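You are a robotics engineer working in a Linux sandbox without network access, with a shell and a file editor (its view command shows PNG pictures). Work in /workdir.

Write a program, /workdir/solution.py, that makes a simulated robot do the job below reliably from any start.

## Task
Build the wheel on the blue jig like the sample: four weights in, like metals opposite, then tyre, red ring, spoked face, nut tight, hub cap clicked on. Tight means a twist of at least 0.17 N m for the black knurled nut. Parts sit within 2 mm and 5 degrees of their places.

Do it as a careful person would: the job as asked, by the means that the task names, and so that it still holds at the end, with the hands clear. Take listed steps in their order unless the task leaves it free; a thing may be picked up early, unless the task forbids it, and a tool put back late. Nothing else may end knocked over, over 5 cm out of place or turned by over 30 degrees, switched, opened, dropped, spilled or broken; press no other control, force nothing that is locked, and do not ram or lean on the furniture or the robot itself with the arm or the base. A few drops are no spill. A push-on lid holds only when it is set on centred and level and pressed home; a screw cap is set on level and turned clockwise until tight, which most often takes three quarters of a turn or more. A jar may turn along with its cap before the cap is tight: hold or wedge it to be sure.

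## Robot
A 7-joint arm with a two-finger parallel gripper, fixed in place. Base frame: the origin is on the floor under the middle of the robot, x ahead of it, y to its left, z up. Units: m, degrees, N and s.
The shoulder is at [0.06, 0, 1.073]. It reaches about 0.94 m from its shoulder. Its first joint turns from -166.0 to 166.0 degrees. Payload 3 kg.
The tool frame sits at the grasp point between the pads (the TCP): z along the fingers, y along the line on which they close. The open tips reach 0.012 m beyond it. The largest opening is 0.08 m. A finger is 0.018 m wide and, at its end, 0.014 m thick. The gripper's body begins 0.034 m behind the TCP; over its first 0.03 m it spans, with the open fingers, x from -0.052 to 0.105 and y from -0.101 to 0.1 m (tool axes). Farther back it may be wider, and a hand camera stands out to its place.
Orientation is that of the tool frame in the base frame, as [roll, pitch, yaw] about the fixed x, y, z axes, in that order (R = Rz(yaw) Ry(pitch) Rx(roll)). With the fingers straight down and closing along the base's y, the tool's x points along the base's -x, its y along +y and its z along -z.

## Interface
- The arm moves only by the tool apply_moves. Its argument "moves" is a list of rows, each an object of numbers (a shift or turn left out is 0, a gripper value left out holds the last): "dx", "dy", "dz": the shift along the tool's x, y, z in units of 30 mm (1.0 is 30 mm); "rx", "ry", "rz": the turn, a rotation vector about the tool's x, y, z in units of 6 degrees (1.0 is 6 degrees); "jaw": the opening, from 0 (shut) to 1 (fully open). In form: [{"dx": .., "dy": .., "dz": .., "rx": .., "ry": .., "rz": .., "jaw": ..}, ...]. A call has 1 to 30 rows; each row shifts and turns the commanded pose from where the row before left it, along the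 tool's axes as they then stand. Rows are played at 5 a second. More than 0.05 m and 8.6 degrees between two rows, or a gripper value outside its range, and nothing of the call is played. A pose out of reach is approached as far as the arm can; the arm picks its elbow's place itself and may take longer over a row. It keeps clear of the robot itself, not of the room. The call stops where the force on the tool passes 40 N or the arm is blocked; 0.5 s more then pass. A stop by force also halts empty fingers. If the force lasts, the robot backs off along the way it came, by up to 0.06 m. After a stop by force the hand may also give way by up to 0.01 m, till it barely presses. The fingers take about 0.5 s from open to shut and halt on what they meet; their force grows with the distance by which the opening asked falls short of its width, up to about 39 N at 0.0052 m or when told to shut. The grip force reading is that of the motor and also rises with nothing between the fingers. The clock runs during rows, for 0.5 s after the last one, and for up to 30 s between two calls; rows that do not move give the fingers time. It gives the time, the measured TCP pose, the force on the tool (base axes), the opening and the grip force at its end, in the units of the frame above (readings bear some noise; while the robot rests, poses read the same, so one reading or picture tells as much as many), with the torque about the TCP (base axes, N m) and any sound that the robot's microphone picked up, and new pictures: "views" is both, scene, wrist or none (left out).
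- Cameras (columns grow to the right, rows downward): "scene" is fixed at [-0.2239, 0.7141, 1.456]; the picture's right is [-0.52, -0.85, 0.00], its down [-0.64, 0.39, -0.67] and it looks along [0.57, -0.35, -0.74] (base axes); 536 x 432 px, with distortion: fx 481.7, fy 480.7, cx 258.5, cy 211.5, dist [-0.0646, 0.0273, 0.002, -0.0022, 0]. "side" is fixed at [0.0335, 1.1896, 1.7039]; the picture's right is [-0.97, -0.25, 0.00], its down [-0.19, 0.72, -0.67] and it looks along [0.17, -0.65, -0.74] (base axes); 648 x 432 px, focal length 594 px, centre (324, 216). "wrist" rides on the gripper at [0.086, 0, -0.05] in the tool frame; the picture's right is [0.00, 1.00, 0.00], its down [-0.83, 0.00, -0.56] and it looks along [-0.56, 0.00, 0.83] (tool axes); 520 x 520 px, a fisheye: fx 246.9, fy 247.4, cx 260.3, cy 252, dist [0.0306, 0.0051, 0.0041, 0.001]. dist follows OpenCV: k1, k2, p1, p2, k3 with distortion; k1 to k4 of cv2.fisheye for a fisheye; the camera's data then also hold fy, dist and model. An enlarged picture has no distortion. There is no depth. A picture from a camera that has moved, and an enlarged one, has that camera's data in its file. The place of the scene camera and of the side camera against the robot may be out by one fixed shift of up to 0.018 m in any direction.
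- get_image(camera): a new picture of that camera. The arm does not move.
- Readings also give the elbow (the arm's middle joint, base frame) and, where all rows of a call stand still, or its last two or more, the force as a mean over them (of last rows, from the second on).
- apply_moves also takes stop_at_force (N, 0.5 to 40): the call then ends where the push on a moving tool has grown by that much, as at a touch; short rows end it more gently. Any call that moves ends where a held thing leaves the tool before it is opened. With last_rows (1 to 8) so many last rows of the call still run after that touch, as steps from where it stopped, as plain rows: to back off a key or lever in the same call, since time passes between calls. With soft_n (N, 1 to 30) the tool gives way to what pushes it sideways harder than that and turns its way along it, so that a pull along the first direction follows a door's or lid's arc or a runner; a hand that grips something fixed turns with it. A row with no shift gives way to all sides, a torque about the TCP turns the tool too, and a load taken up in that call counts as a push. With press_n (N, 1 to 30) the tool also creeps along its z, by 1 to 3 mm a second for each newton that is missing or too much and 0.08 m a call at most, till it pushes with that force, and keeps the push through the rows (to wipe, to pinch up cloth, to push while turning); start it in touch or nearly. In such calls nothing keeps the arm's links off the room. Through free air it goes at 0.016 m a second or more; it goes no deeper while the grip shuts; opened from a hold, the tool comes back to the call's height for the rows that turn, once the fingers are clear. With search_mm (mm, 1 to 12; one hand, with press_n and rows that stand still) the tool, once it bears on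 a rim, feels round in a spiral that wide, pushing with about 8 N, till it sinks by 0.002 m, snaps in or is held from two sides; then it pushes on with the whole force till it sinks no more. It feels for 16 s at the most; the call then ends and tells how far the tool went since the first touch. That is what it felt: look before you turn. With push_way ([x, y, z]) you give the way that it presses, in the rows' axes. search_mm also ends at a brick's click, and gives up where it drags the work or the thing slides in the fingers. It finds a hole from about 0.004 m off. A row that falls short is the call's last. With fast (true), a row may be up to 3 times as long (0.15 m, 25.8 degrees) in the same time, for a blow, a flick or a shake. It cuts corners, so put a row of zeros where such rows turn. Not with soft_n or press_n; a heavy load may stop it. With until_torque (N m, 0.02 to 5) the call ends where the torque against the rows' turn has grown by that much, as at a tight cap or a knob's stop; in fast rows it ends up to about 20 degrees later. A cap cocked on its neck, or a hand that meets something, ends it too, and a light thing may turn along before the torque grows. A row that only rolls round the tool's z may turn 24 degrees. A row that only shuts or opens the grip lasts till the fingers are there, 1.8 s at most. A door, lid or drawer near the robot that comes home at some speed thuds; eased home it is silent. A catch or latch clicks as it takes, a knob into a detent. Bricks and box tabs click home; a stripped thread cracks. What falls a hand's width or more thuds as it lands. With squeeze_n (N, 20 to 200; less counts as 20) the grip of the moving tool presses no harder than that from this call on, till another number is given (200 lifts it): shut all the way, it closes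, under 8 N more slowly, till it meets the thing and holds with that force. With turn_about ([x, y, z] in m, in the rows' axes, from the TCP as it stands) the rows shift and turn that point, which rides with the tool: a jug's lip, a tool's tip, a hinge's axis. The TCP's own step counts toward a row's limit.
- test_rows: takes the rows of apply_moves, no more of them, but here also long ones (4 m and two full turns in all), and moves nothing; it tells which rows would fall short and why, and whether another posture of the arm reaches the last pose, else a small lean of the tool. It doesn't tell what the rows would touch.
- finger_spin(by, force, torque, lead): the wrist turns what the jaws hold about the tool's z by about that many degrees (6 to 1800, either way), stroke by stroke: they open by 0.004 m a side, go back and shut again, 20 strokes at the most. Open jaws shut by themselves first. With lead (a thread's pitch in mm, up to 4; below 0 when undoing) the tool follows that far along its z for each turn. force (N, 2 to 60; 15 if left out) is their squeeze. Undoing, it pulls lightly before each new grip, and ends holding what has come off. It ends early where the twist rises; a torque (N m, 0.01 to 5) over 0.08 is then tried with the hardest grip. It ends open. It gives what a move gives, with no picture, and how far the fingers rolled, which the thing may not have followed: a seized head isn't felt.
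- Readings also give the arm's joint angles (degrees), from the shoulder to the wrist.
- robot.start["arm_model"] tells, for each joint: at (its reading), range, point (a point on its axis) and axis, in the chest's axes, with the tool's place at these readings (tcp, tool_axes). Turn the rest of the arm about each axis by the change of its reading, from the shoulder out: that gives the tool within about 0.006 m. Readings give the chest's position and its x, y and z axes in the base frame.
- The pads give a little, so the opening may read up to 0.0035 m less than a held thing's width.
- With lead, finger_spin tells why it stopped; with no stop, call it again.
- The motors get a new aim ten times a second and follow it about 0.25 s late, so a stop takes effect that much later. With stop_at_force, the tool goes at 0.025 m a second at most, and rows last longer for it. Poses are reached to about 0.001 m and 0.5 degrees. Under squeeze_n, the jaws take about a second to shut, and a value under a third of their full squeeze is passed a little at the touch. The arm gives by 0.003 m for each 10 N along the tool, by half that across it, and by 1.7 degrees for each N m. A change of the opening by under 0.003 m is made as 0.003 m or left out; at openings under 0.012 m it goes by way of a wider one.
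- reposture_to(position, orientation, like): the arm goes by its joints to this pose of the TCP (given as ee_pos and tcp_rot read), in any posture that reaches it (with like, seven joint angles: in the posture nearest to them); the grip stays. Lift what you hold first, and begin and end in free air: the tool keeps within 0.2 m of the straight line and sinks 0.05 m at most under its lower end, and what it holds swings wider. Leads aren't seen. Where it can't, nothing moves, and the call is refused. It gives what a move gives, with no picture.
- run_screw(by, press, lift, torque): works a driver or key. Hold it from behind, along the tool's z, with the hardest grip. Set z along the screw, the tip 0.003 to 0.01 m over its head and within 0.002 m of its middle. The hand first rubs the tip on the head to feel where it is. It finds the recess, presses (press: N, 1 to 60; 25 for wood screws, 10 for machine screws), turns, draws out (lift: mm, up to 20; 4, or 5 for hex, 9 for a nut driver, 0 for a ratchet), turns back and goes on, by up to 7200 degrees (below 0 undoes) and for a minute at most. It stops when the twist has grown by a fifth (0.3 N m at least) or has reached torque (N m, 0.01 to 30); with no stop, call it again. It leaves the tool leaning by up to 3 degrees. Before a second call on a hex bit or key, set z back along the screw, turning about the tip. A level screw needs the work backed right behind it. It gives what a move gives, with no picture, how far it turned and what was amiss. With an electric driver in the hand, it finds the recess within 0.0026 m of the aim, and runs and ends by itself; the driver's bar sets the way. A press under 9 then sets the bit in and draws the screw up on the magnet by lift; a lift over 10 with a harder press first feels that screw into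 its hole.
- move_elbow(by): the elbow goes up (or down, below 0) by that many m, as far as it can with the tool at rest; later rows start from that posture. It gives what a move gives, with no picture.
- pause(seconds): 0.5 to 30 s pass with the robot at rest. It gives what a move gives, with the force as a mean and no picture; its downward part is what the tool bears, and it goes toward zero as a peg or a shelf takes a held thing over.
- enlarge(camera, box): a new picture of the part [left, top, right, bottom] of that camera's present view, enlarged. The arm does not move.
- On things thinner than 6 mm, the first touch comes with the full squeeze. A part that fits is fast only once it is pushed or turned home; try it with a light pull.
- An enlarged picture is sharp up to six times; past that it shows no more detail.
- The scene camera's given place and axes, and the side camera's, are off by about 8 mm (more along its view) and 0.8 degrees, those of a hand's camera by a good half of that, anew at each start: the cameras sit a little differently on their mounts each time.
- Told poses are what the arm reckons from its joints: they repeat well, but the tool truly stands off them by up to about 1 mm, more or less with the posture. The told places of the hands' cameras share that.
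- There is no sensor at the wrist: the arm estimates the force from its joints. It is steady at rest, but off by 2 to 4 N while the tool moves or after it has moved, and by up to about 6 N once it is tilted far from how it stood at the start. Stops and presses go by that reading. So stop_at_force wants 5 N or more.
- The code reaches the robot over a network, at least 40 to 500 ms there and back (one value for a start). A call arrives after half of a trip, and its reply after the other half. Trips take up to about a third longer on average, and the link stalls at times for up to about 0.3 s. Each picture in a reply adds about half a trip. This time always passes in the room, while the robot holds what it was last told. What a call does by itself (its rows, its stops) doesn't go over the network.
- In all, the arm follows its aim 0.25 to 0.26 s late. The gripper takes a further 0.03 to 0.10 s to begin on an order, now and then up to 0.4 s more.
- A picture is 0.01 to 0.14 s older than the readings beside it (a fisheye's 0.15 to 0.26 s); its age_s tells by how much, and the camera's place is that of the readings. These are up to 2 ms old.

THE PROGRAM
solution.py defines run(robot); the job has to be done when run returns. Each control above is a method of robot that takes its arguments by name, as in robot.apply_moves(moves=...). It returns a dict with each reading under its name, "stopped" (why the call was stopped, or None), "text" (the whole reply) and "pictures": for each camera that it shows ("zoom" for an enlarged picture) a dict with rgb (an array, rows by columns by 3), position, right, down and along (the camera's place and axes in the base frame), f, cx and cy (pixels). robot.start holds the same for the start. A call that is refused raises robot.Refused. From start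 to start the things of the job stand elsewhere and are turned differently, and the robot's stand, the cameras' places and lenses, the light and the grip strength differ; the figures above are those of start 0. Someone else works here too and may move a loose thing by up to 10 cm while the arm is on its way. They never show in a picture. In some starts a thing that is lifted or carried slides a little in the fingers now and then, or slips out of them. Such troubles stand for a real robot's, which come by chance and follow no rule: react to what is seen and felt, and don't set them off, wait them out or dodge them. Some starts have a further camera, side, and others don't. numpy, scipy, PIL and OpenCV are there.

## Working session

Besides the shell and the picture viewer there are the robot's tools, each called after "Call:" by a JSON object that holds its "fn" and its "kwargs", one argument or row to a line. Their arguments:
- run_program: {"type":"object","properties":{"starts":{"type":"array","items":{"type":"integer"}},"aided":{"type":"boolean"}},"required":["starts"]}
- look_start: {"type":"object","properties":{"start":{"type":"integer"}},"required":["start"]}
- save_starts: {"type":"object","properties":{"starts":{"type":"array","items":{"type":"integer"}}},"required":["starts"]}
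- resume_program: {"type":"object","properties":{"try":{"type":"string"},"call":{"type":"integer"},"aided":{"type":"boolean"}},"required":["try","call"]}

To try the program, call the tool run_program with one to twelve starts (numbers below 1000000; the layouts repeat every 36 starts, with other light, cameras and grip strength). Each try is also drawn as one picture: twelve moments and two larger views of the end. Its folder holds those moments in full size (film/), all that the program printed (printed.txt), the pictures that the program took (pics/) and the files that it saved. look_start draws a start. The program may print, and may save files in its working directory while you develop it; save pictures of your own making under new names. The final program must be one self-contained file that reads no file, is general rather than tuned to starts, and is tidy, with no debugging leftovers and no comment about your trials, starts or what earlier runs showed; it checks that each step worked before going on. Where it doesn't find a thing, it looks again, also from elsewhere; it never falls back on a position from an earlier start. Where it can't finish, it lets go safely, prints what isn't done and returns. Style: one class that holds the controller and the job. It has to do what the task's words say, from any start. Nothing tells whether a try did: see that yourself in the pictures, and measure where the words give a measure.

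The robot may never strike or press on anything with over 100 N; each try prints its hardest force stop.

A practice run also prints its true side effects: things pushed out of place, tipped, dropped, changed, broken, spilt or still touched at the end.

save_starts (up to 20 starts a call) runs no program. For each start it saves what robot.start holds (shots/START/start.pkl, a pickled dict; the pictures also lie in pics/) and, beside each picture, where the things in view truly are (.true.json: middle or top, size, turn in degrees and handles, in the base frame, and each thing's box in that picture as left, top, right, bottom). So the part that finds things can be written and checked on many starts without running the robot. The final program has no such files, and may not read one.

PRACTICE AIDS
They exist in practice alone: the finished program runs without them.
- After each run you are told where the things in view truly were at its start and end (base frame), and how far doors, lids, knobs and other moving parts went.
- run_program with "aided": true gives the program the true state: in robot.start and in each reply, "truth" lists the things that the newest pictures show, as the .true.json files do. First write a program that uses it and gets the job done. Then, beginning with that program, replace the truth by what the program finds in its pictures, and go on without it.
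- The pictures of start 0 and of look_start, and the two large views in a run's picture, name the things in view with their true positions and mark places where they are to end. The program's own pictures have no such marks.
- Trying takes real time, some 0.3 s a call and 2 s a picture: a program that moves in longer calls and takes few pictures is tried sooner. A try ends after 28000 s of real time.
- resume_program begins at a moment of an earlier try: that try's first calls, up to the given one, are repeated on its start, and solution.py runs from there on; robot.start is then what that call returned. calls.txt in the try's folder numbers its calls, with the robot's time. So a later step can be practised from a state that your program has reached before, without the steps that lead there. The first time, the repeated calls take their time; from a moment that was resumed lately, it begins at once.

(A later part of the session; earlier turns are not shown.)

```bash
cd /workdir && sed -n 1,420p src/e_job.py
```

```text
class WheelBuilder:
    """Drives the robot through the job. A step that goes wrong raises RuntimeError."""

    def __init__(self, robot):
        self.robot, self.reading = robot, robot.start
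        self.lens = robot.start["pictures"]["wrist"]
        self.camera_on_tool = compose(inverse(self.tool), Pose(*view_of(self.lens)[1:]))
        self.mount = np.zeros(6)
        self.wheel = self.bench = self.aim = self.last_seen = None
        self.stack, self.sample = [(BARREL, HERE)], []
        self.parts = [SimpleNamespace(key=key, kind=KINDS[key], seat=upright(np.r_[x, y, KINDS[key].seat] * MM),
                                      pose=None, seen_at=None, handled=False, done=False)
                      for key, x, y in ORDER]
        self.bumps, self.misses = [], []
        self.holding = self.grip = self.held_width = None

    # ------------------------------------------------------------ moving

    @property
    def tool(self):
        axes = Rotation.from_euler("xyz", self.reading["tcp_rot"], degrees=True).as_matrix()
        return Pose(np.array(self.reading["ee_pos"]), axes)

    @property
    def held_pose(self):
        return compose(self.tool, inverse(self.grip))

    def rows_through(self, poses, pace):
        rows, last = [], self.tool
        for pose in poses:
            shift, twist = pose.at - last.at, turn_between(last.axes, pose.axes)
            count = max(1, int(np.ceil(max(np.linalg.norm(shift) / 0.046, np.linalg.norm(twist) / 8.2) / pace)))
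            for i in range(count):
                step = np.r_[shift @ last.axes @ turn(twist * i / count) / 0.03, twist / 6] / count
                rows.append(dict(zip(("dx", "dy", "dz", "rx", "ry", "rz"), step.tolist())))
            last = pose
        return rows

    def play(self, poses, pace=1.0, rest=0, jaw=None, **options):
        """Moves the tool through some poses; tells whether the move ran to its end."""
        rows = self.rows_through(poses, pace) + [{} for _ in range(rest)]
        if jaw is not None:
            rows[0]["jaw"] = float(np.clip(jaw / 0.08, 0, 1))
        if pace > 1:
            options["fast"] = True
        for first in range(0, len(rows), 30):
            self.reading = self.robot.apply_moves(moves=rows[first:first + 30], **options)
            if self.holding and self.reading["grip_width"] < self.held_width - 4 * MM:
                lost, self.holding = self.holding, None
                lost.seen_at = self.tool.at
                raise RuntimeError(f"the {lost.kind.name} slipped out of the fingers")
            if self.reading["stopped"]:
                return False
        return True

    def set_jaw(self, opening):
        self.play([], rest=1, jaw=opening)

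    def rise(self, by):
        self.play([lifted(self.tool, by)])

    def feel_to(self, goal, force=7.0, rest=0):
        """Moves slowly to a pose and stops at a touch; tells how far over it the tool ended."""
        self.play([goal], rest=rest, stop_at_force=force)
        return self.tool.at[2] - goal.at[2]

    def built(self):
        """The (shape, pose) of the barrel and of what is on it so far."""
        return [(shape, compose(self.wheel, place)) for shape, place in self.stack] if self.wheel else []

    def posts(self, but=None, more=()):
        """All known things as upright cylinders: x, y, radius and top."""
        things = self.built() + self.sample + list(more)
        things += [(part.kind.shape, part.pose) for part in self.parts if part.pose and part is not but]
        posts = [post for thing in things for post in posts_of(*thing)]
        return np.array(posts + [(0, 0, 2, BENCH)])

    def room_at(self, places, but=None):
        """How far some places on the bench are from all things and from its edge."""
        posts = self.posts(but)[:-1]
        room = (np.linalg.norm(places[:, None, :2] - posts[:, :2], axis=-1) - posts[:, 2]).min(1)
        return np.minimum(room, map_values(self.bench, self.bench.elbow_room, places))

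    def lift_needed(self, tool):
        """How far the tool has to rise for the hand and its load to pass over everything near."""
        points = np.r_[finger_points(self.reading["grip_width"])[::5], BODY]
        if self.holding:
            shape, place = self.holding.kind.shape, inverse(self.grip)
            rim = shape.radius * heading(np.arange(0, 360, 20))
            points = np.r_[points, place.at + np.r_[rim, rim + shape.height * UP] @ place.axes.T]
        points, posts = tool.at + points @ tool.axes.T, self.posts()
        near = np.linalg.norm(points[:, None, :2] - posts[:, :2], axis=-1) < posts[:, 2] + 25 * MM
        tops = (near * posts[:, 3]).max(1)
        if self.bench:
            tops = np.maximum(tops, BENCH + map_values(self.bench, self.bench.skyline, points))
        # Any loose part may have been moved under the way since it was seen.
        return float((np.maximum(tops, BENCH + TYRE.height - 2 * MM) - points[:, 2]).max() + 10 * MM)

    def over(self, tool):
        """The pose from which the tool can feel its way down to a pose near the bench."""
        return backed(tool, max(self.lift_needed(tool), 45 * MM))

    def route(self, goal, pace, bulge):
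        """Poses along an arc round the robot, bent aside by a share of its length, to above the goal."""
        ends = []
        for pose in (self.tool, goal):
            _, lean = yaw_and_lean(pose.axes)
            ends.append(np.array([bearing(pose.at), apart(pose.at, SHOULDER), pose.at[2], swing(pose), lean]))
        change = np.abs(ends[1] - ends[0])
        length = max(apart(self.tool.at, goal.at) / 0.04, (change[0] + np.hypot(*change[3:])) / 8)
        count, aside = int(length / pace) + 1, bulge * np.cross(UP, goal.at - self.tool.at)
        poses = [self.tool]
        for share in np.arange(1, count) / count:
            angle, radius, z, swung, lean = ends[0] + share * (ends[1] - ends[0])
            place = polar(angle, radius, max(z, 0.8)) + 4 * share * (1 - share) * aside
            poses.append(within_reach(Pose(place, hand_axes(angle + swung, lean))))
        poses.append(goal)
        floors = np.array([pose.at[2] + self.lift_needed(pose) for pose in poses])
        floors = np.max([floors, np.r_[floors[1:], 0], np.r_[0, floors[:-1]]], 0)
        return [Pose(np.r_[pose.at[:2], max(pose.at[2], floor)], pose.axes) for pose, floor in zip(poses, floors)]

    def carrying_route(self, goal):
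        """The route that keeps a held part over the bare bench the most."""
        choices = []
        for bulge in (0, -0.15, 0.15, -0.3, 0.3):
            poses = self.route(goal, 1.0, bulge)
            room = self.room_at(compose(stacked(poses), inverse(self.grip)).at) - self.holding.kind.shape.radius
            choices.append((ramp(room, 0.04, -0.01).sum() + 3 * abs(bulge), poses))
        return min(choices, key=lambda choice: choice[0])[1]

    def travel(self, goal, rest=2, **options):
        """Goes to a pose over the top of all things, and comes straight down on it."""
        # An elbow that has sagged to one side would meet the robot's body.
        if abs((self.reading["elbow"] - SHOULDER) @ heading(bearing(self.tool.at) + 90)) > 0.11:
            self.reading = self.robot.move_elbow(by=0.3)
        pace, poses = (1.0, self.carrying_route(goal)) if self.holding else (2.0, self.route(goal, 2.0, 0))
        if poses[0].at[2] > self.tool.at[2] + 3 * MM:
            self.play(poses[:1])
        lower = poses[-1].at[2] > goal.at[2] + 3 * MM
        arrived = self.play(poses[1:], pace, **({} if lower else dict(options, rest=rest)))
        if arrived and lower:
            arrived = self.play([goal], rest=rest, **options)
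        if not arrived or np.linalg.norm(self.tool.at - goal.at) > 10 * MM:
            self.bumps.append(goal)
            raise RuntimeError("the arm didn't get where it was sent")

    # ------------------------------------------------------------ looking

    def zoom(self, place, radius):
        """An enlarged wrist picture of all within a radius of a place."""
        camera = nudged(compose(self.tool, self.camera_on_tool), self.mount)
        half = np.clip(self.lens["f"] * radius / np.linalg.norm(place - camera.at), 35, 150)
        centre = np.clip(project(View(self.lens, *camera), place), half, len(self.lens["rgb"]) - 1 - half)
        box = [int(v) for v in np.r_[centre - half, centre + half]]
        return view_of(self.robot.enlarge(camera="wrist", box=box)["pictures"]["zoom"], self.mount)

    def screen(self, things=()):
        """A test for points that lie in the fingers or in some (shape, pose) things."""
        tool, opening = self.tool, self.reading["grip_width"]
        return lambda points: np.any([is_finger(tool, opening, points)]
                                     + [is_inside(*thing, points) for thing in things], 0)

    def hover_over(self, place, aside=0.04, away=0.1, swung=360, lean=None, **options):
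        """Brings a place into the wrist camera's view, `away` beyond the fingers."""
        if lean is None:
            lean = np.clip(150 * (apart(place, SHOULDER) - 0.6), 0, 35)
        axes = hand_axes(bearing(place) + swung, lean)
        goal = within_reach(Pose(place - axes @ np.array([aside, 0, away]), axes))
        self.travel(within_reach(Pose(goal.at + max(self.lift_needed(goal), 0) * UP, axes)), **options)

    def sweep(self, bearings):
        """Wide wrist pictures of the bench from high up, along some bearings from the robot."""
        pictures, radii = [], [0.47, 0.63, 0.79]
        for angle in (angle for angle in bearings if FREE_BEARINGS[0] < angle < FREE_BEARINGS[1]):
            for radius in radii:
                self.travel(Pose(polar(angle, radius, 0.99), hand_axes(angle, 15)), jaw=0.08, views="wrist")
                pictures.append(self.reading["pictures"]["wrist"])
            radii.reverse()
        return pictures

    def views(self, pictures):
        return [view_of(picture, self.mount) for picture in pictures]

    def find_wheel(self):
        """Finds the barrel on its jig and measures the camera's mount on it; returns the pictures taken."""
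        place, clear = bluest_spot(self.views(self.robot.start["pictures"].values()))
        ahead = bearing(place if clear > 0.03 else self.tool.at)
        pictures = []
        for offsets in ((30, 15, 0, -15, -30), (-45, -60, -75), (45, 60, 75)):
            pictures += self.sweep([ahead + offset for offset in offsets])
            place, clear = bluest_spot(self.views(pictures))
            if clear > 0.3 and self.calibrate(np.r_[place[:2], FOOT]):
                return pictures
        raise RuntimeError("the barrel on the blue jig wasn't found")

    def calibrate(self, foot):
        self.wheel, spins, reach, sightings = upright(foot), range(0, 90, 10), 30, []
        for swung, lean, aside, away in ((360, 35, 0, 0.085), (360, 10, 0, 0.075), (270, 0, 0, 0.075),
                                         (180, 0, 0, 0.075), (180, 0, -0.06, 0.16)):
            self.hover_over(foot + 34 * MM * UP, aside, away, swung, lean, rest=3)
            view = self.zoom(foot + 34 * MM * UP, 0.05)
            guesses = [upright(foot + z * MM * UP, spin) for spin in spins for z in (0, -6, 6)]
            pose, quality = fit_pose(view, self.stack, guesses, (20, 20, 10, 2, 2, 10), reach, self.screen())
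            if quality > 0.5:
                sightings.append((view, pose))
                foot, spins, reach = np.r_[pose.at[:2], FOOT], [azimuth(pose.axes[:, 0])], 15
        if len(sightings) < 4:
            return False
        self.mount, wheel, _ = fit_mount(sightings)
        self.wheel = upright(wheel.at, (azimuth(wheel.axes[:, 0]) + 60) % 90 - 60)
        return True

    def sight(self, part, place, reach):
        """The pose of a loose part near a place on the bench, and how well it fits the picture."""
        shape = part.kind.shape
        view = self.zoom(place + shape.height / 2 * UP, max(shape.radius, 13 * MM) + (reach + 6) * MM)
        pose, quality = fit_loose(view, part.key, place, reach, self.screen())
        return settled(view, shape, pose), quality

    def wheel_in(self, view, thing):
        """The wheel's pose as a picture shows it past a (shape, pose) thing; the barrel has some play on the jig."""
        guesses = [nudged(self.wheel, (0, 0, 0, 0, 0, spin)) for spin in (0, -5, 5)]
        pose, quality = fit_pose(view, self.stack, guesses, (1, 1, 0.4, 0.1, 0.1, 4), 3, self.screen([thing]))
        return upright(pose.at, azimuth(pose.axes[:, 0])) if quality > 0.45 else self.wheel

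    def look_twice(self, aim, place, radius, on_wheel=None):
        """Wide views of a point from the side and from above, and close looks at a place near it.

        The arm stands a little off its told poses, so looks at a thing `on_wheel` are trued up on the wheel.
        """
        views, looks = [], []
        for swung, lean, aside in ((270, 0, -0.02), (360, 30, 0.01)):
            self.hover_over(aim, aside, 0.08, swung, lean, jaw=0.08, views="wrist")
            views.append(view_of(self.reading["pictures"]["wrist"], self.mount))
            close = self.zoom(place, radius)
            if on_wheel:
                close = close._replace(at=close.at + self.wheel.at - self.wheel_in(close, on_wheel).at)
            looks.append((close, self.screen(self.built())))
        return views, looks

    def fallen_pose(self, shape, aim, spot):
        return fit_fallen(self.look_twice(aim, spot, max(shape.radius, 0.013) + 0.02)[1], shape, spot)

    def examine(self, part, place):
        """Looks for a part at a place, from high up first; one that was handled near there may have tumbled."""
        shape = part.kind.shape
        for aside, away, lean in ((-0.02, 0.23, 15), (0.04, 0.1, None)):
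            self.hover_over(place + shape.height * UP, aside, away, lean=lean)
            pose, quality = self.sight(part, place, 14)
            if quality < 0.25:
                break
        if part.handled and apart(place, part.seen_at) < 0.2 and (quality < SEEN_WELL or part.key in ("nut", "cap")):
            spot = place + max(shape.height / 2, 10 * MM) * UP
            fallen = self.fallen_pose(shape, spot, spot)
            if fallen:
                return steadied(shape, fallen), 0.5
        return pose, quality

    def claim(self, part, spots):
        """Takes a close look at the likeliest spots, and gives the part the pose that fits best."""
        shape, near = part.kind.shape, self.wheel.at if part.seen_at is None else part.seen_at
        others = self.sample + [(other.kind.shape, other.pose) for other in self.parts if other.pose]
        taken = [(middle(*other), other[0].radius + 4 * MM) for other in others] + [(self.wheel.at, 0.03)]

        def is_free(place):
            return apart(place, SHOULDER) < 0.93 and all(apart(place, at) > radius for at, radius in taken)

        spots = sorted(spots, key=lambda spot: apart(spot[1], near) - spot[0])
        best, found = SEEN_WELL, None
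        for place in [place for score, place in spots if score > 0.2 and is_free(place)][:4]:
            pose, quality = self.examine(part, place)
            quality -= 0.1 * sum(apart(miss, middle(shape, pose)) < 0.012 for miss in self.misses)
            if quality > best and is_free(middle(shape, pose)):
                best, found = quality, pose
            if best > (0.6 if shape is WEIGHT else 0.44):
                break
        if found:
            part.pose, part.seen_at = found, found.at

    def claim_all(self, pictures):
        """Looks for all missing parts in some wide pictures; tells whether none is missing now."""
        missing = [part for part in self.parts if not part.pose]
        spots = candidates(self.views(pictures), {part.key for part in missing})
        for part in sorted(missing, key=lambda part: -part.kind.shape.radius):
            self.claim(part, spots[part.key])
        return all(part.pose for part in missing)

    def search(self, near=None):
        """Looks for the missing parts: round a place first, then over more and more of the bench."""
        pictures = []
        if near is not None:
            for aside in (-6, 6):
                self.hover_over(polar(bearing(near) + aside, apart(near, SHOULDER), BENCH), 0.05, 0.17,
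                                jaw=0.08, views="wrist")
                pictures.append(self.reading["pictures"]["wrist"])
            if self.claim_all(pictures):
                return
        for offsets in ((-22, -7, 8, 23, 38), (53, 68, -37, -52)):
            pictures += self.sweep([bearing(self.wheel.at) + offset for offset in offsets])
            if self.claim_all(pictures):
                return

    def pose_on_wheel(self, part):
        """Where a part is on the wheel, if it is there: over its seat, or where the wheel's look has changed."""
        shape, seat = part.kind.shape, compose(self.wheel, part.seat)
        top, radius = seat.at + shape.height * UP, max(shape.radius, 0.025) + 0.008
        views, looks = self.look_twice(self.aim, top, radius, (shape, seat))
        pose = fit_twice(looks, shape, [lifted(seat, z * MM) for z in (0, 4, 9, 14)], 4)
        if pose and pose.at[2] > seat.at[2] - 3 * MM:
            return pose, views
        spot, clear = changed_spot(self.last_seen, views, self.wheel.at, max(shape.radius, 0.01))
        return (self.fallen_pose(shape, self.aim, spot) if clear > 0.15 else None), views

    def find(self, part):
        """Makes sure of a part's pose; returns the views of the wheel, if it was looked for there."""
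        views = None
        if not part.pose and part.seen_at is not None and apart(part.seen_at, self.wheel.at) < 0.1:
            part.pose, views = self.pose_on_wheel(part)
        if not part.pose:
            self.search(part.seen_at)
        if not part.pose:
            part.seen_at = self.wheel.at
            raise RuntimeError(f"the {part.kind.name} wasn't found")
        return views

    def survey(self):
        """Finds the barrel, the finished sample, the loose parts and whatever else stands on the bench."""
        pictures = self.find_wheel()
        views, known = self.views(pictures), [(self.wheel.at, 0.06)]
        for _, place in candidates(views, ["sample"])["sample"][:1]:
            self.sample = [(part.kind.shape, compose(upright(place), part.seat)) for part in self.parts]
            known.append((place, 0.06))
        if not self.claim_all(pictures):
            self.search()
        known += [(resting_place(part.kind.shape, part.pose), part.kind.shape.radius + 12 * MM)
                  for part in self.parts if part.pose]
        self.bench = bench_map(views, known)
        self.aim = self.wheel.at + 55 * MM * UP
        self.last_seen, _ = self.look_twice(self.aim, self.aim, 0.03)

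    # ------------------------------------------------------------ planning

    def costs(self, tools, fingers, posts):
        """How awkward each tool pose is: endless if out of reach, over BLOCKED if the hand would touch something."""
        costs, reached = np.full(len(tools.at), np.inf), can_reach(tools)
        if not reached.any():
            return costs
        tools = pick(tools, reached)
        tips, body = (tools.at[:, None] + points @ tools.axes.transpose(0, 2, 1) for points in (fingers, BODY))
        gap = np.minimum(clearance(tips, posts[:-1]), clearance(body, posts) - 2 * MM)
        lack = np.max([0.4 * MM - gap, BENCH + 0.5 * MM - tips[..., 2].min(1), MM - spare_reach(tools) / 2.5], 0)
        tips = tips[:, ::3]
        room = np.where(tips[..., 2] < BENCH + 16 * MM, map_values(self.bench, self.bench.room, tips), 1).min(1)
        tips_sunk, body_sunk, rims_sunk = (
            (BENCH + map_values(self.bench, layer, points) - points[..., 2]).max(1) for layer, points in
            ((self.bench.heights, tips), (self.bench.heights, body), (self.bench.rims, body)))
        bumped = sum((apart(tools.at, bump.at) < 0.02) * (tools.at[:, 2] < bump.at[2] + MM)
                     * (ramp((tools.axes * bump.axes).sum((1, 2)), 2.9, 3)
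                        + ramp(np.abs(tools.axes[..., 1] @ bump.axes[:, 1]), 0.5, 1)) for bump in self.bumps)
        costs[reached] = (8 * ramp(gap, 6 * MM, 0) ** 2 + 12 * ramp(room, 16 * MM, 6 * MM) + 15 * bumped
                          + 12 * ramp(tips_sunk, -3 * MM, 3 * MM) + 4 * ramp(body_sunk, -3 * MM, 20 * MM)
                          + 20 * ramp(rims_sunk, 0, 12 * MM) + 200 * tools.axes[:, 2, 1] ** 2
                          + 4 * ramp(spare_reach(tools), 15 * MM, 0) ** 2 + ((swing(tools) - 300) / 250) ** 2
                          + BLOCKED * (lack > 0) * (1 + lack / MM))
        return costs

    def best_pose(self, poses, grip, fingers, posts, like=None):
        """Of a part's possible poses, the one where a grip suits the arm best, and its cost.

        A part that isn't upright costs extra, and so does a hand that is turned away from the axes `like`.
        """
        tools, quarters = compose(poses, grip), tilt(poses) / 90
        costs = self.costs(tools, fingers, posts) + 28 * quarters.round() + 70 * np.abs(quarters - quarters.round())
        if like is not None:
            costs += 20 * np.linalg.norm(tools.axes - like, axis=(1, 2))
        return pick(poses, costs.argmin()), costs.min()

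    def plan(self, part, goals, more=()):
        """The best grip that takes a part from where it is to one of some goal poses, or None."""
        shape, pose, postures = part.kind.shape, part.pose, [HERE]
        grips = standing_grips(part.kind, is_small(shape)) if tilt(pose) < STEEPEST else []
        if is_small(shape) and tilt(pose) > 25:
            grips += fallen_grips(part.kind)
        if is_small(shape) and tilt(pose) < 1:
            postures += [nudged(HERE, (0, 0, 2.5, rolled, 0, 0)) for rolled in (-7, 7)]
        elif shape is WEIGHT:
            postures.append(resting(WEIGHT, 180))
        starts = compose(pose, all_round(np.zeros(3), 6, postures))
        posts, best = self.posts(part, more), SimpleNamespace(cost=BLOCKED)
        for grip in sorted(grips, key=lambda grip: grip.cost):
            if grip.cost < best.cost:
                start, taking = self.best_pose(starts, grip.pose, finger_points(grip.width * MM, 9 * MM), posts)
                if grip.cost + taking < best.cost:
                    goal, leaving = self.best_pose(goals, grip.pose, finger_points(grip.width * MM, 4 * MM), posts)
                    if grip.cost + taking + leaving < best.cost:
                        best = SimpleNamespace(cost=grip.cost + taking + leaving, grip=grip, start=start, goal=goal)
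        return best if best.cost < BLOCKED else None

    def bench_goals(self, part, near):
        """The poses in which a part may be let go at a few roomy places, in easy reach and clear of the wheel."""
        shape, grid = part.kind.shape, self.bench.grid[::4, ::4].reshape(-1, 3)
        moved, from_wheel, from_robot = (apart(grid, place) for place in (near, self.wheel.at, SHOULDER))
        merit = (np.minimum(self.room_at(grid, part), 0.09) - 0.1 * moved - 0.1 * from_wheel - 0.05 * (moved < 0.06)
                 - (np.abs(from_wheel - 0.3) > 0.13) - (np.abs(from_robot - 0.63) > 0.14))
        spots = []
        while len(spots) < 4:
            spots.append(grid[merit.argmax()])
            merit[apart(grid, spots[-1]) < 0.06] -= 1
        tippings = (0, -8, 8, 82, 90, 98, 180) if is_small(shape) else (0,)
        return all_round(spots, 15, [resting(shape, tipped) for tipped in tippings])

    def on_wheel(self, part, height):
        """The place on the wheel for a part's underside, `height` mm over the barrel's foot."""
        return compose(self.wheel, upright(np.r_[part.seat.at[:2], height * MM])).at

    def wheel_goals(self, part):
        """The poses in which a part may be let go on the wheel; at arm's length a weight may go in tipped."""
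        postures = [HERE]
```

```bash
cd /workdir && sed -n 420,746p src/e_job.py
```

```text
        postures = [HERE]
        if part.kind.shape is WEIGHT and apart(self.wheel.at, SHOULDER) > 0.83:
            postures += [nudged(HERE, (0, 0, 2.5, *7 * heading(way))) for way in range(0, 360, 45)]
        return all_round(self.on_wheel(part, part.kind.release), 3, postures)

    # ------------------------------------------------------------ handling

    def approach(self, part, goals):
        """Brings the open hand over a part for a grip that suits one of some goals; returns that plan, or None."""
        shape = part.kind.shape
        for _ in range(4):
            plan = self.plan(part, goals)
            if not plan:
                return None
            self.travel(self.over(compose(plan.start, plan.grip.pose)), jaw=(plan.grip.width + 9) * MM)
            place = resting_place(shape, part.pose)
            if tilt(part.pose) > 1 or place[2] > BENCH + 7 * MM:
                return plan
            part.pose, quality = self.sight(part, place, 8)
            if quality < SEEN_WELL:
                break
            shift = resting_place(shape, part.pose) - place
            if np.linalg.norm(shift) < 4 * MM and tilt(part.pose) < 1:
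                plan.start = Pose(plan.start.at + shift, plan.start.axes)
                return plan
        part.pose = None
        raise RuntimeError(f"the {part.kind.name} is no longer where it was")

    def take(self, part, goals):
        """Picks a part up with a grip that suits one of some goals; tells whether there is such a grip."""
        plan = self.approach(part, goals)
        if not plan:
            return False
        grip, grasp, part.handled = plan.grip, compose(plan.start, plan.grip.pose), True
        if self.feel_to(grasp) > 1.5 * MM and self.feel_to(grasp, 10) > np.clip(grip.held - 3, 2, 4) * MM:
            self.bumps.append(self.tool)
            part.pose, part.seen_at = None, grasp.at
            raise RuntimeError(f"the hand met something beside the {part.kind.name}")
        self.set_jaw(0)
        part.pose, part.seen_at, self.held_width = None, grasp.at, self.reading["grip_width"]
        if not -3.5 < self.held_width / MM - grip.width < 1.5:
            self.misses.append(middle(part.kind.shape, plan.start))
            self.set_jaw((grip.width + 9) * MM)
            raise RuntimeError(f"the fingers didn't close on the {part.kind.name}")
        # Shutting has centred the part between the fingers.
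        in_hand = compose(inverse(self.tool), plan.start)
        in_hand.at[1] = inverse(grip.pose).at[1]
        self.holding, self.grip = part, inverse(in_hand)
        return True

    def check_grip(self):
        """Measures how the held part has slid and swivelled in the fingers; tells whether it is in them."""
        shape, pose, best = self.holding.kind.shape, self.held_pose, (None, 0.0)
        view = self.zoom(middle(shape, pose), max(shape.radius, 13 * MM) + 13 * MM)
        hinge, is_screen = hinge_of(self.tool, pose), self.screen(self.built())
        on_hinge = compose(inverse(hinge), pose)
        if len(visible_edges(view, [(shape, on_hinge)], hinge, is_screen)[0]) < 2 * FEW_EDGES:
            return True
        # A weight is too slim to tell its distance by its size.
        spread = (0.2 if shape is WEIGHT else 3, 0.7, 2, 1.5, 5, 0)
        for swivels in (range(-12, 13, 6), range(-70, 71, 10)):
            guesses = [nudged(hinge, (0, 0, slid, 0, swivel, 0))
                       for slid in (0, -4, -8) for swivel in sorted(swivels, key=abs)]
            found = fit_pose(view, [(shape, on_hinge)], guesses, spread, 7, is_screen)
            if found[1] > best[1] + 0.05:
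                best = found
            if best[1] > 0.5:
                break
        if best[1] > 0.33:
            self.grip = compose(inverse(compose(best[0], on_hinge)), self.tool)
        return best[1] > 0.25

    def let_go(self, by=4):
        self.holding = None
        self.set_jaw(self.reading["grip_width"] + by * MM)

    def put_down(self, goals):
        """Sets the held part on the bench in one of some poses."""
        part = self.holding
        for _ in range(2):
            goal, _ = self.best_pose(goals, self.grip, finger_points(self.held_width, 9 * MM), self.posts())
            self.travel(self.over(compose(goal, self.grip)))
            self.check_grip()
            if np.linalg.norm(turn_between(goal.axes, self.held_pose.axes)) < 7:
                break
        *place, height = resting_place(part.kind.shape, self.held_pose)
        self.feel_to(lifted(self.tool, BENCH - height - 1.5 * MM), force=5)
        part.seen_at = np.r_[place, BENCH]
        part.pose = upright(part.seen_at) if tilt(self.held_pose) < 45 else None
        self.let_go(8)
        self.rise(40 * MM)

    def move_away(self, part):
        """Moves a part to a roomy place, turning it as far toward upright as the arm can; tells whether it could."""
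        goals = self.bench_goals(part, part.pose.at)
        taken = self.take(part, goals)
        if taken:
            self.put_down(goals)
        return taken

    def set_aside(self, part):
        """Moves a part away, and before that the loose parts that hem it in."""
        def gap(other):
            return apart(middle(other.kind.shape, other.pose), place) - other.kind.shape.radius

        place = middle(part.kind.shape, part.pose)
        others = [other for other in self.parts if other.pose and not other.done and other is not part]
        neighbours = takewhile(lambda other: gap(other) < 0.07, sorted(others, key=gap))
        while not self.move_away(part):
            if not any(map(self.move_away, neighbours)):
                part.pose = None
                raise RuntimeError(f"the hand can't get at the {part.kind.name}")

    def make_room(self, part):
        """Moves a part away in good time if the growing wheel would hem it in."""
        self.find(part)
        earlier = [(other.kind.shape, compose(self.wheel, other.seat))
                   for other in takewhile(lambda other: other is not part, self.parts)]
        if earlier and apart(part.pose.at, self.wheel.at) < 0.16:
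            now, later = (self.plan(part, self.wheel_goals(part), more) for more in ((), earlier))
            if not later or now and later.cost > now.cost + 12:
                self.set_aside(part)

    def fetch(self, part):
        """Picks a part up so that it can be put on the wheel, moving it elsewhere first if need be."""
        for _ in range(6):
            self.find(part)
            if tilt(part.pose) < STEEPEST and self.take(part, self.wheel_goals(part)):
                return
            self.set_aside(part)
        raise RuntimeError(f"no grip takes the {part.kind.name} to the wheel")

    # ------------------------------------------------------------ building

    def line_up(self, part):
        """Brings the held part just over its place; returns the tool's pose for letting it go."""
        kind, tool = part.kind, None
        over = BARREL.height + (13 - kind.release) * MM
        fingers = finger_points(self.held_width, 5 * MM)
        for _ in range(5):
            goal, cost = self.best_pose(self.wheel_goals(part), self.grip, fingers, self.posts(), tool and tool.axes)
            if cost > 2.6 * BLOCKED:
                break
            before, tool = tool, compose(goal, self.grip)
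            if before and np.linalg.norm(turn_between(before.axes, tool.axes)) < 4 and apart(before.at, tool.at) < 4 * MM:
                return tool
            self.travel(lifted(tool, over))
            if not self.check_grip():
                break
            self.wheel = self.wheel_in(self.zoom(self.wheel.at + 40 * MM * UP, 0.042), (kind.shape, self.held_pose))
        raise RuntimeError(f"the {kind.name} sits badly in the fingers")

    def is_in(self, part):
        """Whether the held part has gone far enough into its place to be let go."""
        self.check_grip()
        miss = (self.held_pose.at - self.on_wheel(part, part.kind.release)) / MM
        tipped = part.kind.shape is WEIGHT and tilt(self.held_pose) > 4
        return miss[2] < (5 if tipped else 3) and np.hypot(*miss[:2]) < 4 and tilt(self.held_pose) < 10

    def insert(self, part):
        """Lowers the held part into its place, feeling for the way in where it catches."""
        kind = part.kind
        for _ in range(3):
            tool = self.line_up(part)
            self.play([lifted(tool, (kind.entry + 7 - kind.release) * MM)])
            self.feel_to(lifted(tool, (kind.entry + 2 - kind.release) * MM))
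            caught = self.feel_to(tool) > 1.5 * MM
            if self.is_in(part):
                return
            if caught:
                self.play([], rest=10, press_n=8, search_mm=3, push_way=(-UP @ self.tool.axes).tolist())
                if self.is_in(part):
                    return
        raise RuntimeError(f"the {kind.name} didn't go into its place")

    def press(self, part, opening, force):
        """Presses a part home with both finger tips, `opening` mm apart."""
        place, choices = self.on_wheel(part, part.kind.seat + 4) + part.kind.shape.height * UP, []
        for lean in (0, 10, 17, 24, 30, 36):
            grip = Pose(-lowest_edge(lean), hand_axes(0, lean))
            pose, cost = self.best_pose(all_round(place), grip, finger_points(opening * MM), self.posts(part))
            choices.append((cost + (lean / 12) ** 2, compose(pose, grip)))
        tool = min(choices, key=lambda choice: choice[0])[1]
        self.travel(lifted(tool, 22 * MM), rest=0, jaw=opening * MM)
        self.feel_to(lifted(tool, -(5 + 0.4 * force) * MM), force)
        self.rise(30 * MM)

    def longest_stroke(self, nut):
        """Tool poses for the longest clockwise stroke round the seated nut that the arm can make."""
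        seats, strokes = all_round(self.on_wheel(nut, nut.kind.seat), STROKE_STEP), []
        for grip in standing_grips(nut.kind, shallow=False):
            tools = compose(seats, grip.pose)
            free = self.costs(tools, finger_points(NUT_OPENING), self.posts(nut)) < BLOCKED
            for is_free, run in groupby(np.argsort(-swing(tools)), key=free.item):
                stroke = [pick(tools, index) for index in run][:36]
                if is_free and len(stroke) > 5:
                    strokes.append((np.log(len(stroke)) - grip.cost / 12, stroke))
        if not strokes:
            raise RuntimeError("the hand can't turn the nut")
        return max(strokes, key=lambda entry: entry[0])[1]

    def twist(self, poses, pace):
        """Grips the nut, turns it through some poses and lets go; tells the twist that it took at the end."""
        if not self.play([self.tool, *poses], pace, jaw=0):
            raise RuntimeError("the hand was stopped while it turned the nut")
        if self.reading["grip_width"] < 20 * MM:
            raise RuntimeError("the nut isn't between the fingers")
        gripping = self.reading["torque"][2]
        self.set_jaw(NUT_OPENING)
        return gripping - self.reading["torque"][2]

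    def screw_down(self, nut):
        """Turns the nut down the stud, stroke by stroke; tells whether it was felt to be tight."""
        stroke, proud = self.longest_stroke(nut), self.miss(nut)[2]
        drops = THREAD_PITCH * STROKE_STEP / 360 * np.arange(len(stroke))
        # A hand that points straight down only rolls, and may do so fast.
        stride = 3 if abs(yaw_and_lean(stroke[0].axes)[1]) < 1 else 1
        self.travel(lifted(stroke[0], max(proud, 0) * MM), jaw=NUT_OPENING)
        nut.pose = None
        while proud > -3.5 * THREAD_PITCH:
            poses = [lifted(tool, max(proud - drop, 0) * MM) for tool, drop in zip(stroke, drops)]
            # The knurl makes the twist come and go, so it is felt at several angles.
            twists = [self.twist([pose], 1) for pose in poses[1:5]] if proud < -0.4 * THREAD_PITCH else []
            self.twist(poses[:len(twists):-stride][::-1], stride)
            proud -= drops[-1]
            if twists and max(twists) >= TIGHT and np.mean(twists) >= TIGHT / 2:
                # The barrel has turned along through its play on the jig: it is set square again.
                self.twist([compose(nudged(self.wheel, (0, 0, 0, 0, 0, 4.5)), compose(inverse(self.wheel), self.tool))], 1)
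                return True
            self.play([lifted(tool, max(proud, 0) * MM) for tool in stroke[:-1:stride][::-1]], stride)
        return False

    def miss(self, part):
        """How far a part is from its seat, in mm."""
        return (part.pose.at - compose(self.wheel, part.seat).at) / MM

    def is_seated(self, part):
        """Whether a part is home; those that are only laid in are drawn down by the nut in the end."""
        miss = self.miss(part)
        return (np.hypot(*miss[:2]) < 2.5 and -3 < miss[2] < (1.8 if part.key in DRIVEN_HOME else 2.7)
                and tilt(part.pose) < (8 if is_small(part.kind.shape) else 4))

    def is_started(self, part):
        """Whether a part sits over its seat so that pressing or turning will bring it home."""
        return (part.key in DRIVEN_HOME and np.hypot(*self.miss(part)[:2]) < 3
                and tilt(part.pose) < (15 if is_small(part.kind.shape) else 5))

    def fit_part(self, part):
        """Puts a part on the wheel, or goes on with one that is there already, and checks how it sits."""
        kind = part.kind
        self.find(part)
        if not self.is_seated(part) and not self.is_started(part):
            self.fetch(part)
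            self.insert(part)
            if part.key == "cap":
                self.feel_to(lifted(self.tool, -14 * MM), 25)
            self.let_go()
            part.pose = upright(self.on_wheel(part, kind.release))
            self.rise(30 * MM)
        elif part.key == "tyre":
            self.press(part, 62, 20)
        elif part.key == "cap":
            self.press(part, 0, 28)
        part.seen_at = self.wheel.at
        holds = part.key != "nut" or self.screw_down(part)
        part.pose = None
        views = self.find(part)
        if not self.is_seated(part):
            raise RuntimeError(f"the {kind.name} doesn't sit in its place")
        self.stack.append((kind.shape, part.seat))
        part.pose, part.done, self.last_seen = compose(self.wheel, part.seat), holds, views
        if not holds:
            print(f"The nut is down, but its twist wasn't felt to reach {TIGHT} N m.")

    def free_hand(self):
        """Leaves the hand empty and over all things."""
        if self.holding:
            self.put_down(self.bench_goals(self.holding, self.tool.at))
        elif self.reading["grip_force"] > 5:
            self.let_go()
        self.rise(max(self.lift_needed(self.tool), 5 * MM))

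    def reposture(self, angle, radius, z, swung=180.0):
        """Goes by the joints to a place round the robot, with the fingers down and the elbow up."""
        first = min(angle, 150.0)
        self.reading = self.robot.reposture_to(position=polar(angle, radius, z).tolist(),
                                               orientation=[180.0, 0.0, angle + swung],
                                               like=[first, 0.0, angle - first, 120.0, 0.0, 60.0, 180.0 - swung])

    def straighten(self):
        """Brings the arm into a plain posture high over the bench; one that is hooked round the mast backs out."""
        angle = float(bearing(self.tool.at) + 150) % 360 - 150
        self.play([within_reach(lifted(self.tool, max(1.03 - self.tool.at[2], 0)))])
        for detour in [[]] + [ROUND_THE_MAST] * (angle > 100):
            with suppress(self.robot.Refused):
                for place in detour:
                    self.reposture(*place)
                return self.reposture(min(angle, 70.0), 0.52, 1.05, 300.0)

    def persist(self, step, *what, tries=6):
        """Tries a step until it works."""
        for attempt in range(1, tries + 1):
            try:
                self.free_hand()
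                if attempt > 1 or not self.wheel:
                    self.straighten()
                return step(*what)
            except (RuntimeError, self.robot.Refused) as trouble:
                if attempt == tries:
                    raise
                print(f"Trying again: {trouble}")

    def build(self):
        try:
            self.persist(self.survey, tries=3)
            for part in self.parts:
                self.persist(self.make_room, part)
            for part in self.parts:
                self.persist(self.fit_part, part)
        except (RuntimeError, self.robot.Refused) as trouble:
            print(f"Giving up: {trouble}")
        try:
            self.persist(self.rise, 50 * MM)
        except (RuntimeError, self.robot.Refused) as trouble:
            print(f"The hand may not be clear: {trouble}")
        left = [part.kind.name for part in self.parts if not part.done]
        print("Not done: " + ", ".join(left) if left else "The wheel is built.")
```

```bash
cd /workdir && cat src/a_geo.py src/d_plan.py
```

```text
from collections import namedtuple
from contextlib import suppress
from itertools import groupby, product, takewhile
from types import SimpleNamespace

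import cv2
import numpy as np
from scipy.optimize import least_squares
from scipy.spatial.transform import Rotation

MM = 0.001
UP = np.array([0.0, 0.0, 1.0])
BENCH = 0.75

# The arm: its shoulder and the lengths that decide its reach.
SHOULDER = np.array([0.06, 0.0, 1.073])
UPPER_ARM, FOREARM, WRIST_OFFSET, HAND_LENGTH = 0.3266, 0.3928, 0.088, 0.207

# The bearings that the mast on the robot's stand leaves free, and a way (bearing, radius, height) from behind it.
FREE_BEARINGS = (-150, 112)
ROUND_THE_MAST = [(180.0, 0.5, 1.15), (180.0, 0.2, 1.42), (70.0, 0.2, 1.42)]

Pose = namedtuple("Pose", "at axes")
View = namedtuple("View", "picture at axes")
Grip = namedtuple("Grip", "pose width held cost")
Shape = namedtuple("Shape", "circles walls solid radius height")


# ---------------------------------------------------------------- geometry

def ramp(x, zero, one):
    return np.clip((x - zero) / (one - zero), 0.0, 1.0)


def unit(v):
    return v / np.linalg.norm(v, axis=-1, keepdims=True)


def heading(degrees):
    a = np.radians(degrees)
    return np.stack([np.cos(a), np.sin(a), np.zeros_like(a)], -1)


def azimuth(v):
    return np.degrees(np.arctan2(v[..., 1], v[..., 0]))


def apart(a, b):
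    """The distance between two places, seen from above."""
    return np.linalg.norm((a - b)[..., :2], axis=-1)


def turn(vector):
    """The rotation matrix of a rotation vector in degrees."""
    return Rotation.from_rotvec(np.asarray(vector, float), degrees=True).as_matrix()


def turn_between(a, b):
    """The rotation vector, in degrees along a's own axes, that takes the axes a to b."""
    return Rotation.from_matrix(a.T @ b).as_rotvec(degrees=True)


def upright(at, spin=0.0):
    return Pose(np.asarray(at, float), turn(spin * UP))


def tilt(pose):
    return np.degrees(np.arccos(np.clip(pose.axes[..., 2, 2], -1.0, 1.0)))


def compose(a, b):
    return Pose(a.at + (a.axes @ b.at[..., None])[..., 0], a.axes @ b.axes)


def inverse(a):
    return Pose(-a.at @ a.axes, a.axes.T)


def stacked(poses):
    """Many poses as one Pose of arrays."""
    return Pose(*map(np.array, zip(*poses)))


def pick(poses, index):
    return Pose(poses.at[index], poses.axes[index])


def lifted(pose, by):
    return Pose(pose.at + by * UP, pose.axes)


def backed(tool, by):
    """The tool drawn back from a grip: upward, but along its pads."""
    return Pose(tool.at + by * unit(UP - tool.axes[2, 1] * tool.axes[:, 1]), tool.axes)


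def nudged(pose, step):
    """The pose shifted by step[:3] mm and turned by step[3:] degrees along its own axes."""
    return compose(pose, Pose(np.asarray(step[:3]) * MM, turn(step[3:])))


def bearing(p):
    return azimuth(p - SHOULDER)


def polar(angle, radius, z):
    return np.r_[(SHOULDER + radius * heading(angle))[:2], z]


def hand_axes(yaw, lean=0.0):
    """Fingers down, the camera's side toward yaw, the finger tips leaning that way."""
    return Rotation.from_euler("ZYX", [yaw, -lean, 180.0], degrees=True).as_matrix()


def yaw_and_lean(axes):
    yaw = np.arctan2(axes[..., 0, 1], -axes[..., 1, 1])
    return np.degrees(yaw), np.degrees(np.arctan2(axes[..., 2, 0], -axes[..., 2, 2]))


def swing(tool):
    """The hand's yaw as the last joint feels it: 180 has the camera on the robot's side."""
    return (yaw_and_lean(tool.axes)[0] - bearing(tool.at) - 46.0) % 360.0 + 46.0


def spare_reach(tool):
    """How much farther the arm could stretch with the tool at this pose."""
    fingers = tool.axes[..., 2]
    flange = tool.at - HAND_LENGTH * fingers - SHOULDER
    across = np.linalg.norm(np.cross(flange, fingers), axis=-1)
    return UPPER_ARM + FOREARM - np.hypot(across - WRIST_OFFSET, (flange * fingers).sum(-1))


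def within_reach(tool):
    """The pose, drawn in toward the robot until the arm can take it."""
    while spare_reach(tool) < 4 * MM and apart(tool.at, SHOULDER) > 0.4:
        tool = Pose(tool.at - MM * heading(bearing(tool.at)), tool.axes)
    return tool


# ---------------------------------------------------------------- the parts

def turned(*outlines, holes=(), spokes=(), ragged=np.inf):
    """A round part from its (radius, height) outlines in mm; spokes and edges past `ragged` aren't fitted."""
    solid = np.zeros((800, 600), np.uint8)
    circles, walls = list(holes), []
    for outline in (*outlines, *spokes):
        mirrored = [(r or -1, z) for r, z in outline]
        cv2.fillPoly(solid, [np.int32(np.round(np.array(mirrored) * 10)) + (0, 10)], 1)
    for outline in outlines:
        circles += [(0, 0, r, z) for r, z in outline if 0 < r < ragged]
        walls += [(r, low, high) for (r, low), (same, high) in zip(outline, outline[1:])
                  if r == same and high > low + 2 and r < ragged]
    radius, height = np.concatenate(outlines).max(0) * MM
    return Shape(circles, walls, cv2.erode(solid, np.ones((3, 3))) > 0, radius, height)


POCKET_CIRCLE = 16.0
BARREL = turned([(0, 3), (29, 3), (29, 10), (24, 10), (24, 28), (23, 29), (7, 29), (7, 45), (4, 45),
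                 (4, 65), (3, 66), (0, 66)],
                holes=[(*POCKET_CIRCLE * heading(a)[:2], 6.3, 29) for a in (0, 90, 180, 270)])
WEIGHT = turned([(0, 0), (5, 0), (6, 1), (6, 25), (5, 26), (0, 26)])
TYRE = turned([(25.8, 0), (42, 0), (44, 2), (44, 34), (42, 36), (25.8, 36), (24.3, 34.5), (24.3, 1.5)], ragged=40)
RING = turned([(21, 0), (23.8, 0), (23.8, 3.5), (29, 3.5), (29, 7.3), (28.4, 8), (21.6, 8), (21, 7.3)])
FACE = turned([(19, 0), (20.6, 0), (20.6, 3.7), (25, 3.7), (25, 8), (24.2, 9), (19, 9)],
              [(4.4, 0), (10, 0), (10, 8.6), (9.6, 9), (4.4, 9)], spokes=[[(9, 2), (20, 2), (20, 6), (9, 6)]])
NUT = turned([(4.3, 0), (8.5, 0), (8.5, 2), (12, 2), (12, 10), (7, 10), (7, 13.1), (6.6, 13.5), (4.3, 13.5)])
CAP = turned([(8, 0), (9.7, 0), (10, 0.3), (10, 9), (8.5, 10.5), (0, 10.5), (0, 6.3), (7.2, 6.3), (7.2, 0.8)])
FOOT = BENCH + 16 * MM
TOP_OF_BARREL = upright(29 * MM * UP)
HERE = upright(np.zeros(3))

# In mm. Over the barrel's foot: where a part's underside meets the wheel, is let go and ends.
# On the part: from what height to what height the pads hold it, how far beside its axis, and its width there.
Kind = namedtuple("Kind", "name shape entry release seat tip top side width")
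KINDS = {
    "tyre": Kind("tyre", TYRE, 29.0, 20.0, 10.0, 25.0, 36.0, 35.0, 25.0),
    "ring": Kind("red ring", RING, 46.0, 44.0, 42.2, 3.0, 8.0, 0.0, 58.0),
    "face": Kind("spoked face", FACE, 66.0, 48.3, 45.7, 3.0, 8.5, 0.0, 50.0),
    "nut": Kind("nut", NUT, 66.0, 62.0, 54.6, 2.2, 10.0, 0.0, 24.5),
    "cap": Kind("hub cap", CAP, 68.1, 67.5, 64.8, 3.0, 9.0, 0.0, 20.0),
    "brass": Kind("brass weight", WEIGHT, 29.0, 22.5, 15.0, 16.0, 26.0, 0.0, 12.0),
    "steel": Kind("steel weight", WEIGHT, 29.0, 22.5, 15.0, 16.0, 26.0, 0.0, 12.0),
}
ORDER = [("brass", POCKET_CIRCLE, 0), ("brass", -POCKET_CIRCLE, 0),
         ("steel", 0, POCKET_CIRCLE), ("steel", 0, -POCKET_CIRCLE),
         ("tyre", 0, 0), ("ring", 0, 0), ("face", 0, 0), ("nut", 0, 0), ("cap", 0, 0)]
DRIVEN_HOME = ("tyre", "nut", "cap")
THREAD_PITCH = 1.25
STROKE_STEP = 8
NUT_OPENING = 32 * MM
TIGHT = 0.17
SEEN_WELL = 0.36
FEW_EDGES = 32
STEEPEST = 65


def is_small(shape):
    return shape.radius < 15 * MM


def middle(shape, pose):
    return pose.at + pose.axes[:, 2] * shape.height / 2


def centred(shape, place, axes):
    """The pose of a part with its middle at a place."""
    return Pose(place - axes[:, 2] * shape.height / 2, axes)


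def resting_place(shape, pose):
    """The point under a part's middle, level with its lowest edge."""
    lowest = min(z * pose.axes[2, 2] - r * np.hypot(*pose.axes[2, :2]) for _, _, r, z in shape.circles)
    return np.r_[middle(shape, pose)[:2], pose.at[2] + lowest * MM]


def resting(shape, tipped):
    """The pose of a part that rests on the origin, tipped by some degrees: 90 lies, 180 is upside down."""
    pose = Pose(np.zeros(3), turn((0, tipped, 0)))
    return Pose(-resting_place(shape, pose), pose.axes)


def levelled(shape, pose, place):
    """A part set down at a place, in the stable posture nearest to its pose."""
    return compose(upright(place, azimuth(pose.axes[:, 2])), resting(shape, 90 * round(tilt(pose) / 90)))


def steadied(shape, pose):
    """A pose set level on the bench if it is nearly so."""
    level = levelled(shape, pose, np.r_[middle(shape, pose)[:2], BENCH])
    lean = np.radians(abs(tilt(level) - tilt(pose))) * max(shape.radius, shape.height / 2)
    return level if lean < 1.5 * MM and abs(middle(shape, level)[2] - middle(shape, pose)[2]) < 2.5 * MM else pose


def every_way(shape):
    """The axes that a dropped part may come to rest with."""
    steepest = 90 if shape is WEIGHT else 180 if is_small(shape) else 54
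    return [turn(tipped * heading(way)) for tipped in range(0, steepest + 1, 15 if is_small(shape) else 9)
            for way in np.linspace(0, 360, 1 + int(22 * np.sin(np.radians(tipped))), endpoint=False)]


def variations(shape, pose):
    """Poses a little higher, lower and tipped round a pose."""
    return [centred(shape, middle(shape, pose) + z * MM * UP, pose.axes @ turn(tipped))
            for z in (0, -4, 4) for tipped in (np.zeros(3), *6 * heading(np.arange(0, 360, 45)))]


def bluest_spot(views):
    """The place within reach that the most views show as a blue patch, and how clearly."""
    steps = np.arange(-1, 1, 4 * MM)
    grid = np.stack(np.meshgrid(steps + SHOULDER[0], steps, [BENCH + 8 * MM]), -1)[:, :, 0]
    votes = np.zeros(grid.shape[:2], np.float32)
    for view in views:
        red, green, blue = np.float32(sample(view.picture["rgb"], project(view, grid))).transpose(2, 0, 1)
        votes += (blue > 1.9 * red + 10) & (blue > 1.25 * green) & ((grid - view.at) @ view.axes[:, 2] > 0)
    votes = cv2.GaussianBlur(votes, (0, 0), 8) * (apart(grid, SHOULDER) < 0.92)
    best = np.unravel_index(votes.argmax(), votes.shape)
    return grid[best], float(votes[best])


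def map_values(bench, layer, points):
    """A layer of the bench map under some points."""
    cells = np.int32(np.round((points[..., :2] - bench.grid[0, 0, :2]) / MAP_CELL))
    cells = np.clip(cells, 0, np.array(layer.shape[::-1]) - 1)
    return layer[cells[..., 1], cells[..., 0]]


def room_round(mask):
    """For each cell of the bench map, how far the nearest cell of the mask is."""
    return cv2.distanceTransform(np.uint8(~mask), cv2.DIST_L2, 5).clip(0, 1000) * MAP_CELL


# ---------------------------------------------------------------- the hand's shape and its grips

def finger_points(opening, play=0.0):
    """Points on the fingers, in the tool's axes, taking in a further opening by `play`."""
    outline = list(product((-9, 9), np.linspace(0, 1, 6))) + list(product((-4.5, 0, 4.5), (0, 1)))
    rings = [(x, share, z) for z in (*range(12, -14, -2), -17, -22, -28) for x, share in outline]
    x, share, z = np.transpose(rings + list(product((-4.5, 0, 4.5), (0.33, 0.67), (12,))))
    y = opening / MM / 2 + share * (finger_thickness(z) + play / MM / 2)
    return MM * np.r_[np.c_[x, y, z], np.c_[x, -y, z]]


BODY = MM * np.array(
    [(x, y, z) for y in range(-100, 101, 10) for x, z in ((-18, -34), (0, -34), (18, -34), (-30, -50),
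                                                          (30, -50), (-32, -90), (32, -90))]
    + [(x, y, z) for y in (-16, 0, 16) for x, z in ((-38, -45), (-52, -45), (-52, -70), (55, -65),
                                                    (75, -62), (88, -56), (99, -52), (105, -62))]
    + [(*(50 * heading(a)[:2]), z) for a in range(0, 360, 30) for z in (-110, -150)])


LEANS = (0, 10, 17, 24, 28, 32, 36, 40, -15, -24, -30, -35, -40)
BLOCKED = 1000.0


def lowest_edge(lean):
    """Where the finger tips' lowest edge lies from the TCP, with the hand at yaw 0."""
    return hand_axes(0, lean) @ np.array([-9 * np.sign(lean), 0, 12]) * MM


def grip_on(kind, posture, yaw, lean, x, y, tip):
    """The grip on a part in some posture with the TCP over x, y and the finger tips at height `tip` (mm)."""
    tool = Pose(np.array([x, y, tip]) * MM - lowest_edge(lean)[2] * UP, hand_axes(yaw, lean))
    pose = compose(inverse(posture), tool)
    wall = (np.linspace(0, kind.top, 100)[:, None] * MM * UP - pose.at) @ pose.axes / MM
    held = kind.top * np.mean((np.abs(wall[:, 0]) < 9) & (wall[:, 2] < 12))
    lost = max(1 - held / (kind.top - kind.tip), 0)
    awkward = (lean / 12) ** 2 + max(-lean / 12, 0) + (x / 4) ** 2
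    cost = awkward * (1 if posture is HERE else 0.2) + (lost / 0.3) ** 2
    return Grip(pose, kind.shape.height / MM if yaw % 180 else kind.width, held, cost if lost < 0.63 else BLOCKED)


def standing_grips(kind, shallow):
    shifts = (0, -2.5, 2.5, -4.5, 4.5) if kind.shape is WEIGHT else (0,)
    raises = (0, 0.25, 0.5) if shallow else (0,)
    return [grip_on(kind, HERE, 0, lean, shift, side, kind.tip + raised * (kind.top - kind.tip))
            for lean, shift, side, raised in product(LEANS, shifts, {kind.side, -kind.side}, raises)]


def fallen_grips(kind):
    """Grips on a small part that lies or is upside down; those that lean far can turn it by a quarter."""
    lying, height = resting(kind.shape, 90), kind.shape.height / MM
    across = product((0, 180), (0, 20, 35, 45, 50, 57, -26, -31, -39), (0, 16 - height / 2, height / 2 - 16), (0,))
    by_the_ends = product((90, 270), (0, 20, 35), (0,), (0, -4.5, 4.5))
    return ([grip_on(kind, lying, *way, 1.5) for way in (*across, *by_the_ends)]
            + [grip_on(kind, resting(kind.shape, 180), 0, lean, 0, 0, 3) for lean in (0, 17, 30, 36)])


def hinge_of(tool, pose):
    """Where a held part's axis passes the pads: it swivels about this pose's y and slides along its z."""
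    axis, closing = pose.axes[:, 2], tool.axes[:, 1]
    along = (tool.at + 7 * MM * tool.axes[:, 2] - pose.at) @ axis
    up = unit(UP - closing[2] * closing)
    return Pose(pose.at + along * axis, np.stack([np.cross(closing, up), closing, up], 1))


def all_round(places, step=6, postures=(HERE,)):
    """The poses of a part in some postures at some places, turned all the way round in steps."""
    return stacked(compose(upright(place, spin), posture)
                   for place, spin, posture in product(np.atleast_2d(places), range(0, 360, step), postures))


def posts_of(shape, pose):
    """Upright cylinders (x, y, radius, top) that take in a part."""
    if tilt(pose) > 10:
        centres = pose.at + np.outer((0.15, 0.5, 0.85), shape.height * pose.axes[:, 2])
        return [(x, y, shape.radius + MM, z + shape.radius) for x, y, z in centres]
    steps = {BARREL.height: [(44, -6), (37, 6), (29, 10), (24, 29), (7, 45), (4, 66)],
             TYRE.height: [(48, 36)], NUT.height: [(12.3, 10), (7, 13.5)]}
    posts = [(*pose.at[:2], r * MM, pose.at[2] + z * MM)
             for r, z in steps.get(shape.height, [(shape.radius / MM, shape.height / MM)])]
    if shape is BARREL:
        corners = pose.at + 40 * MM * heading(np.arange(45, 360, 90)) @ pose.axes.T
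        posts += [(x, y, 17 * MM, z - 6 * MM) for x, y, z in corners]
    return posts


def clearance(points, posts):
    """For each row of points: how far it stays from all posts, as far as that is under a centimetre."""
    gaps = np.full(len(points), 0.01)
    low, high = points.min((0, 1)) - 0.01, points.max((0, 1)) + 0.01
    for x, y, radius, top in posts:
        if top > low[2] and low[0] - radius < x < high[0] + radius and low[1] - radius < y < high[1] + radius:
            beside = np.hypot(points[..., 0] - x, points[..., 1] - y) - radius
            gaps = np.minimum(gaps, np.maximum(beside, points[..., 2] - top).min(1))
    return gaps


def can_reach(tools):
    fingers = tools.axes[..., 2]
    outward = np.degrees(np.arctan2((fingers * heading(bearing(tools.at))).sum(-1), -fingers[..., 2]))
    return ((spare_reach(tools) > 0) & (np.abs(swing(tools) - 225) < 153)
            & (outward < np.minimum(46, 80 * apart(tools.at, SHOULDER) - 12))
            & (fingers[..., 2] < -0.45) & (np.abs(tools.axes[..., 2, 1]) < 0.6))
```

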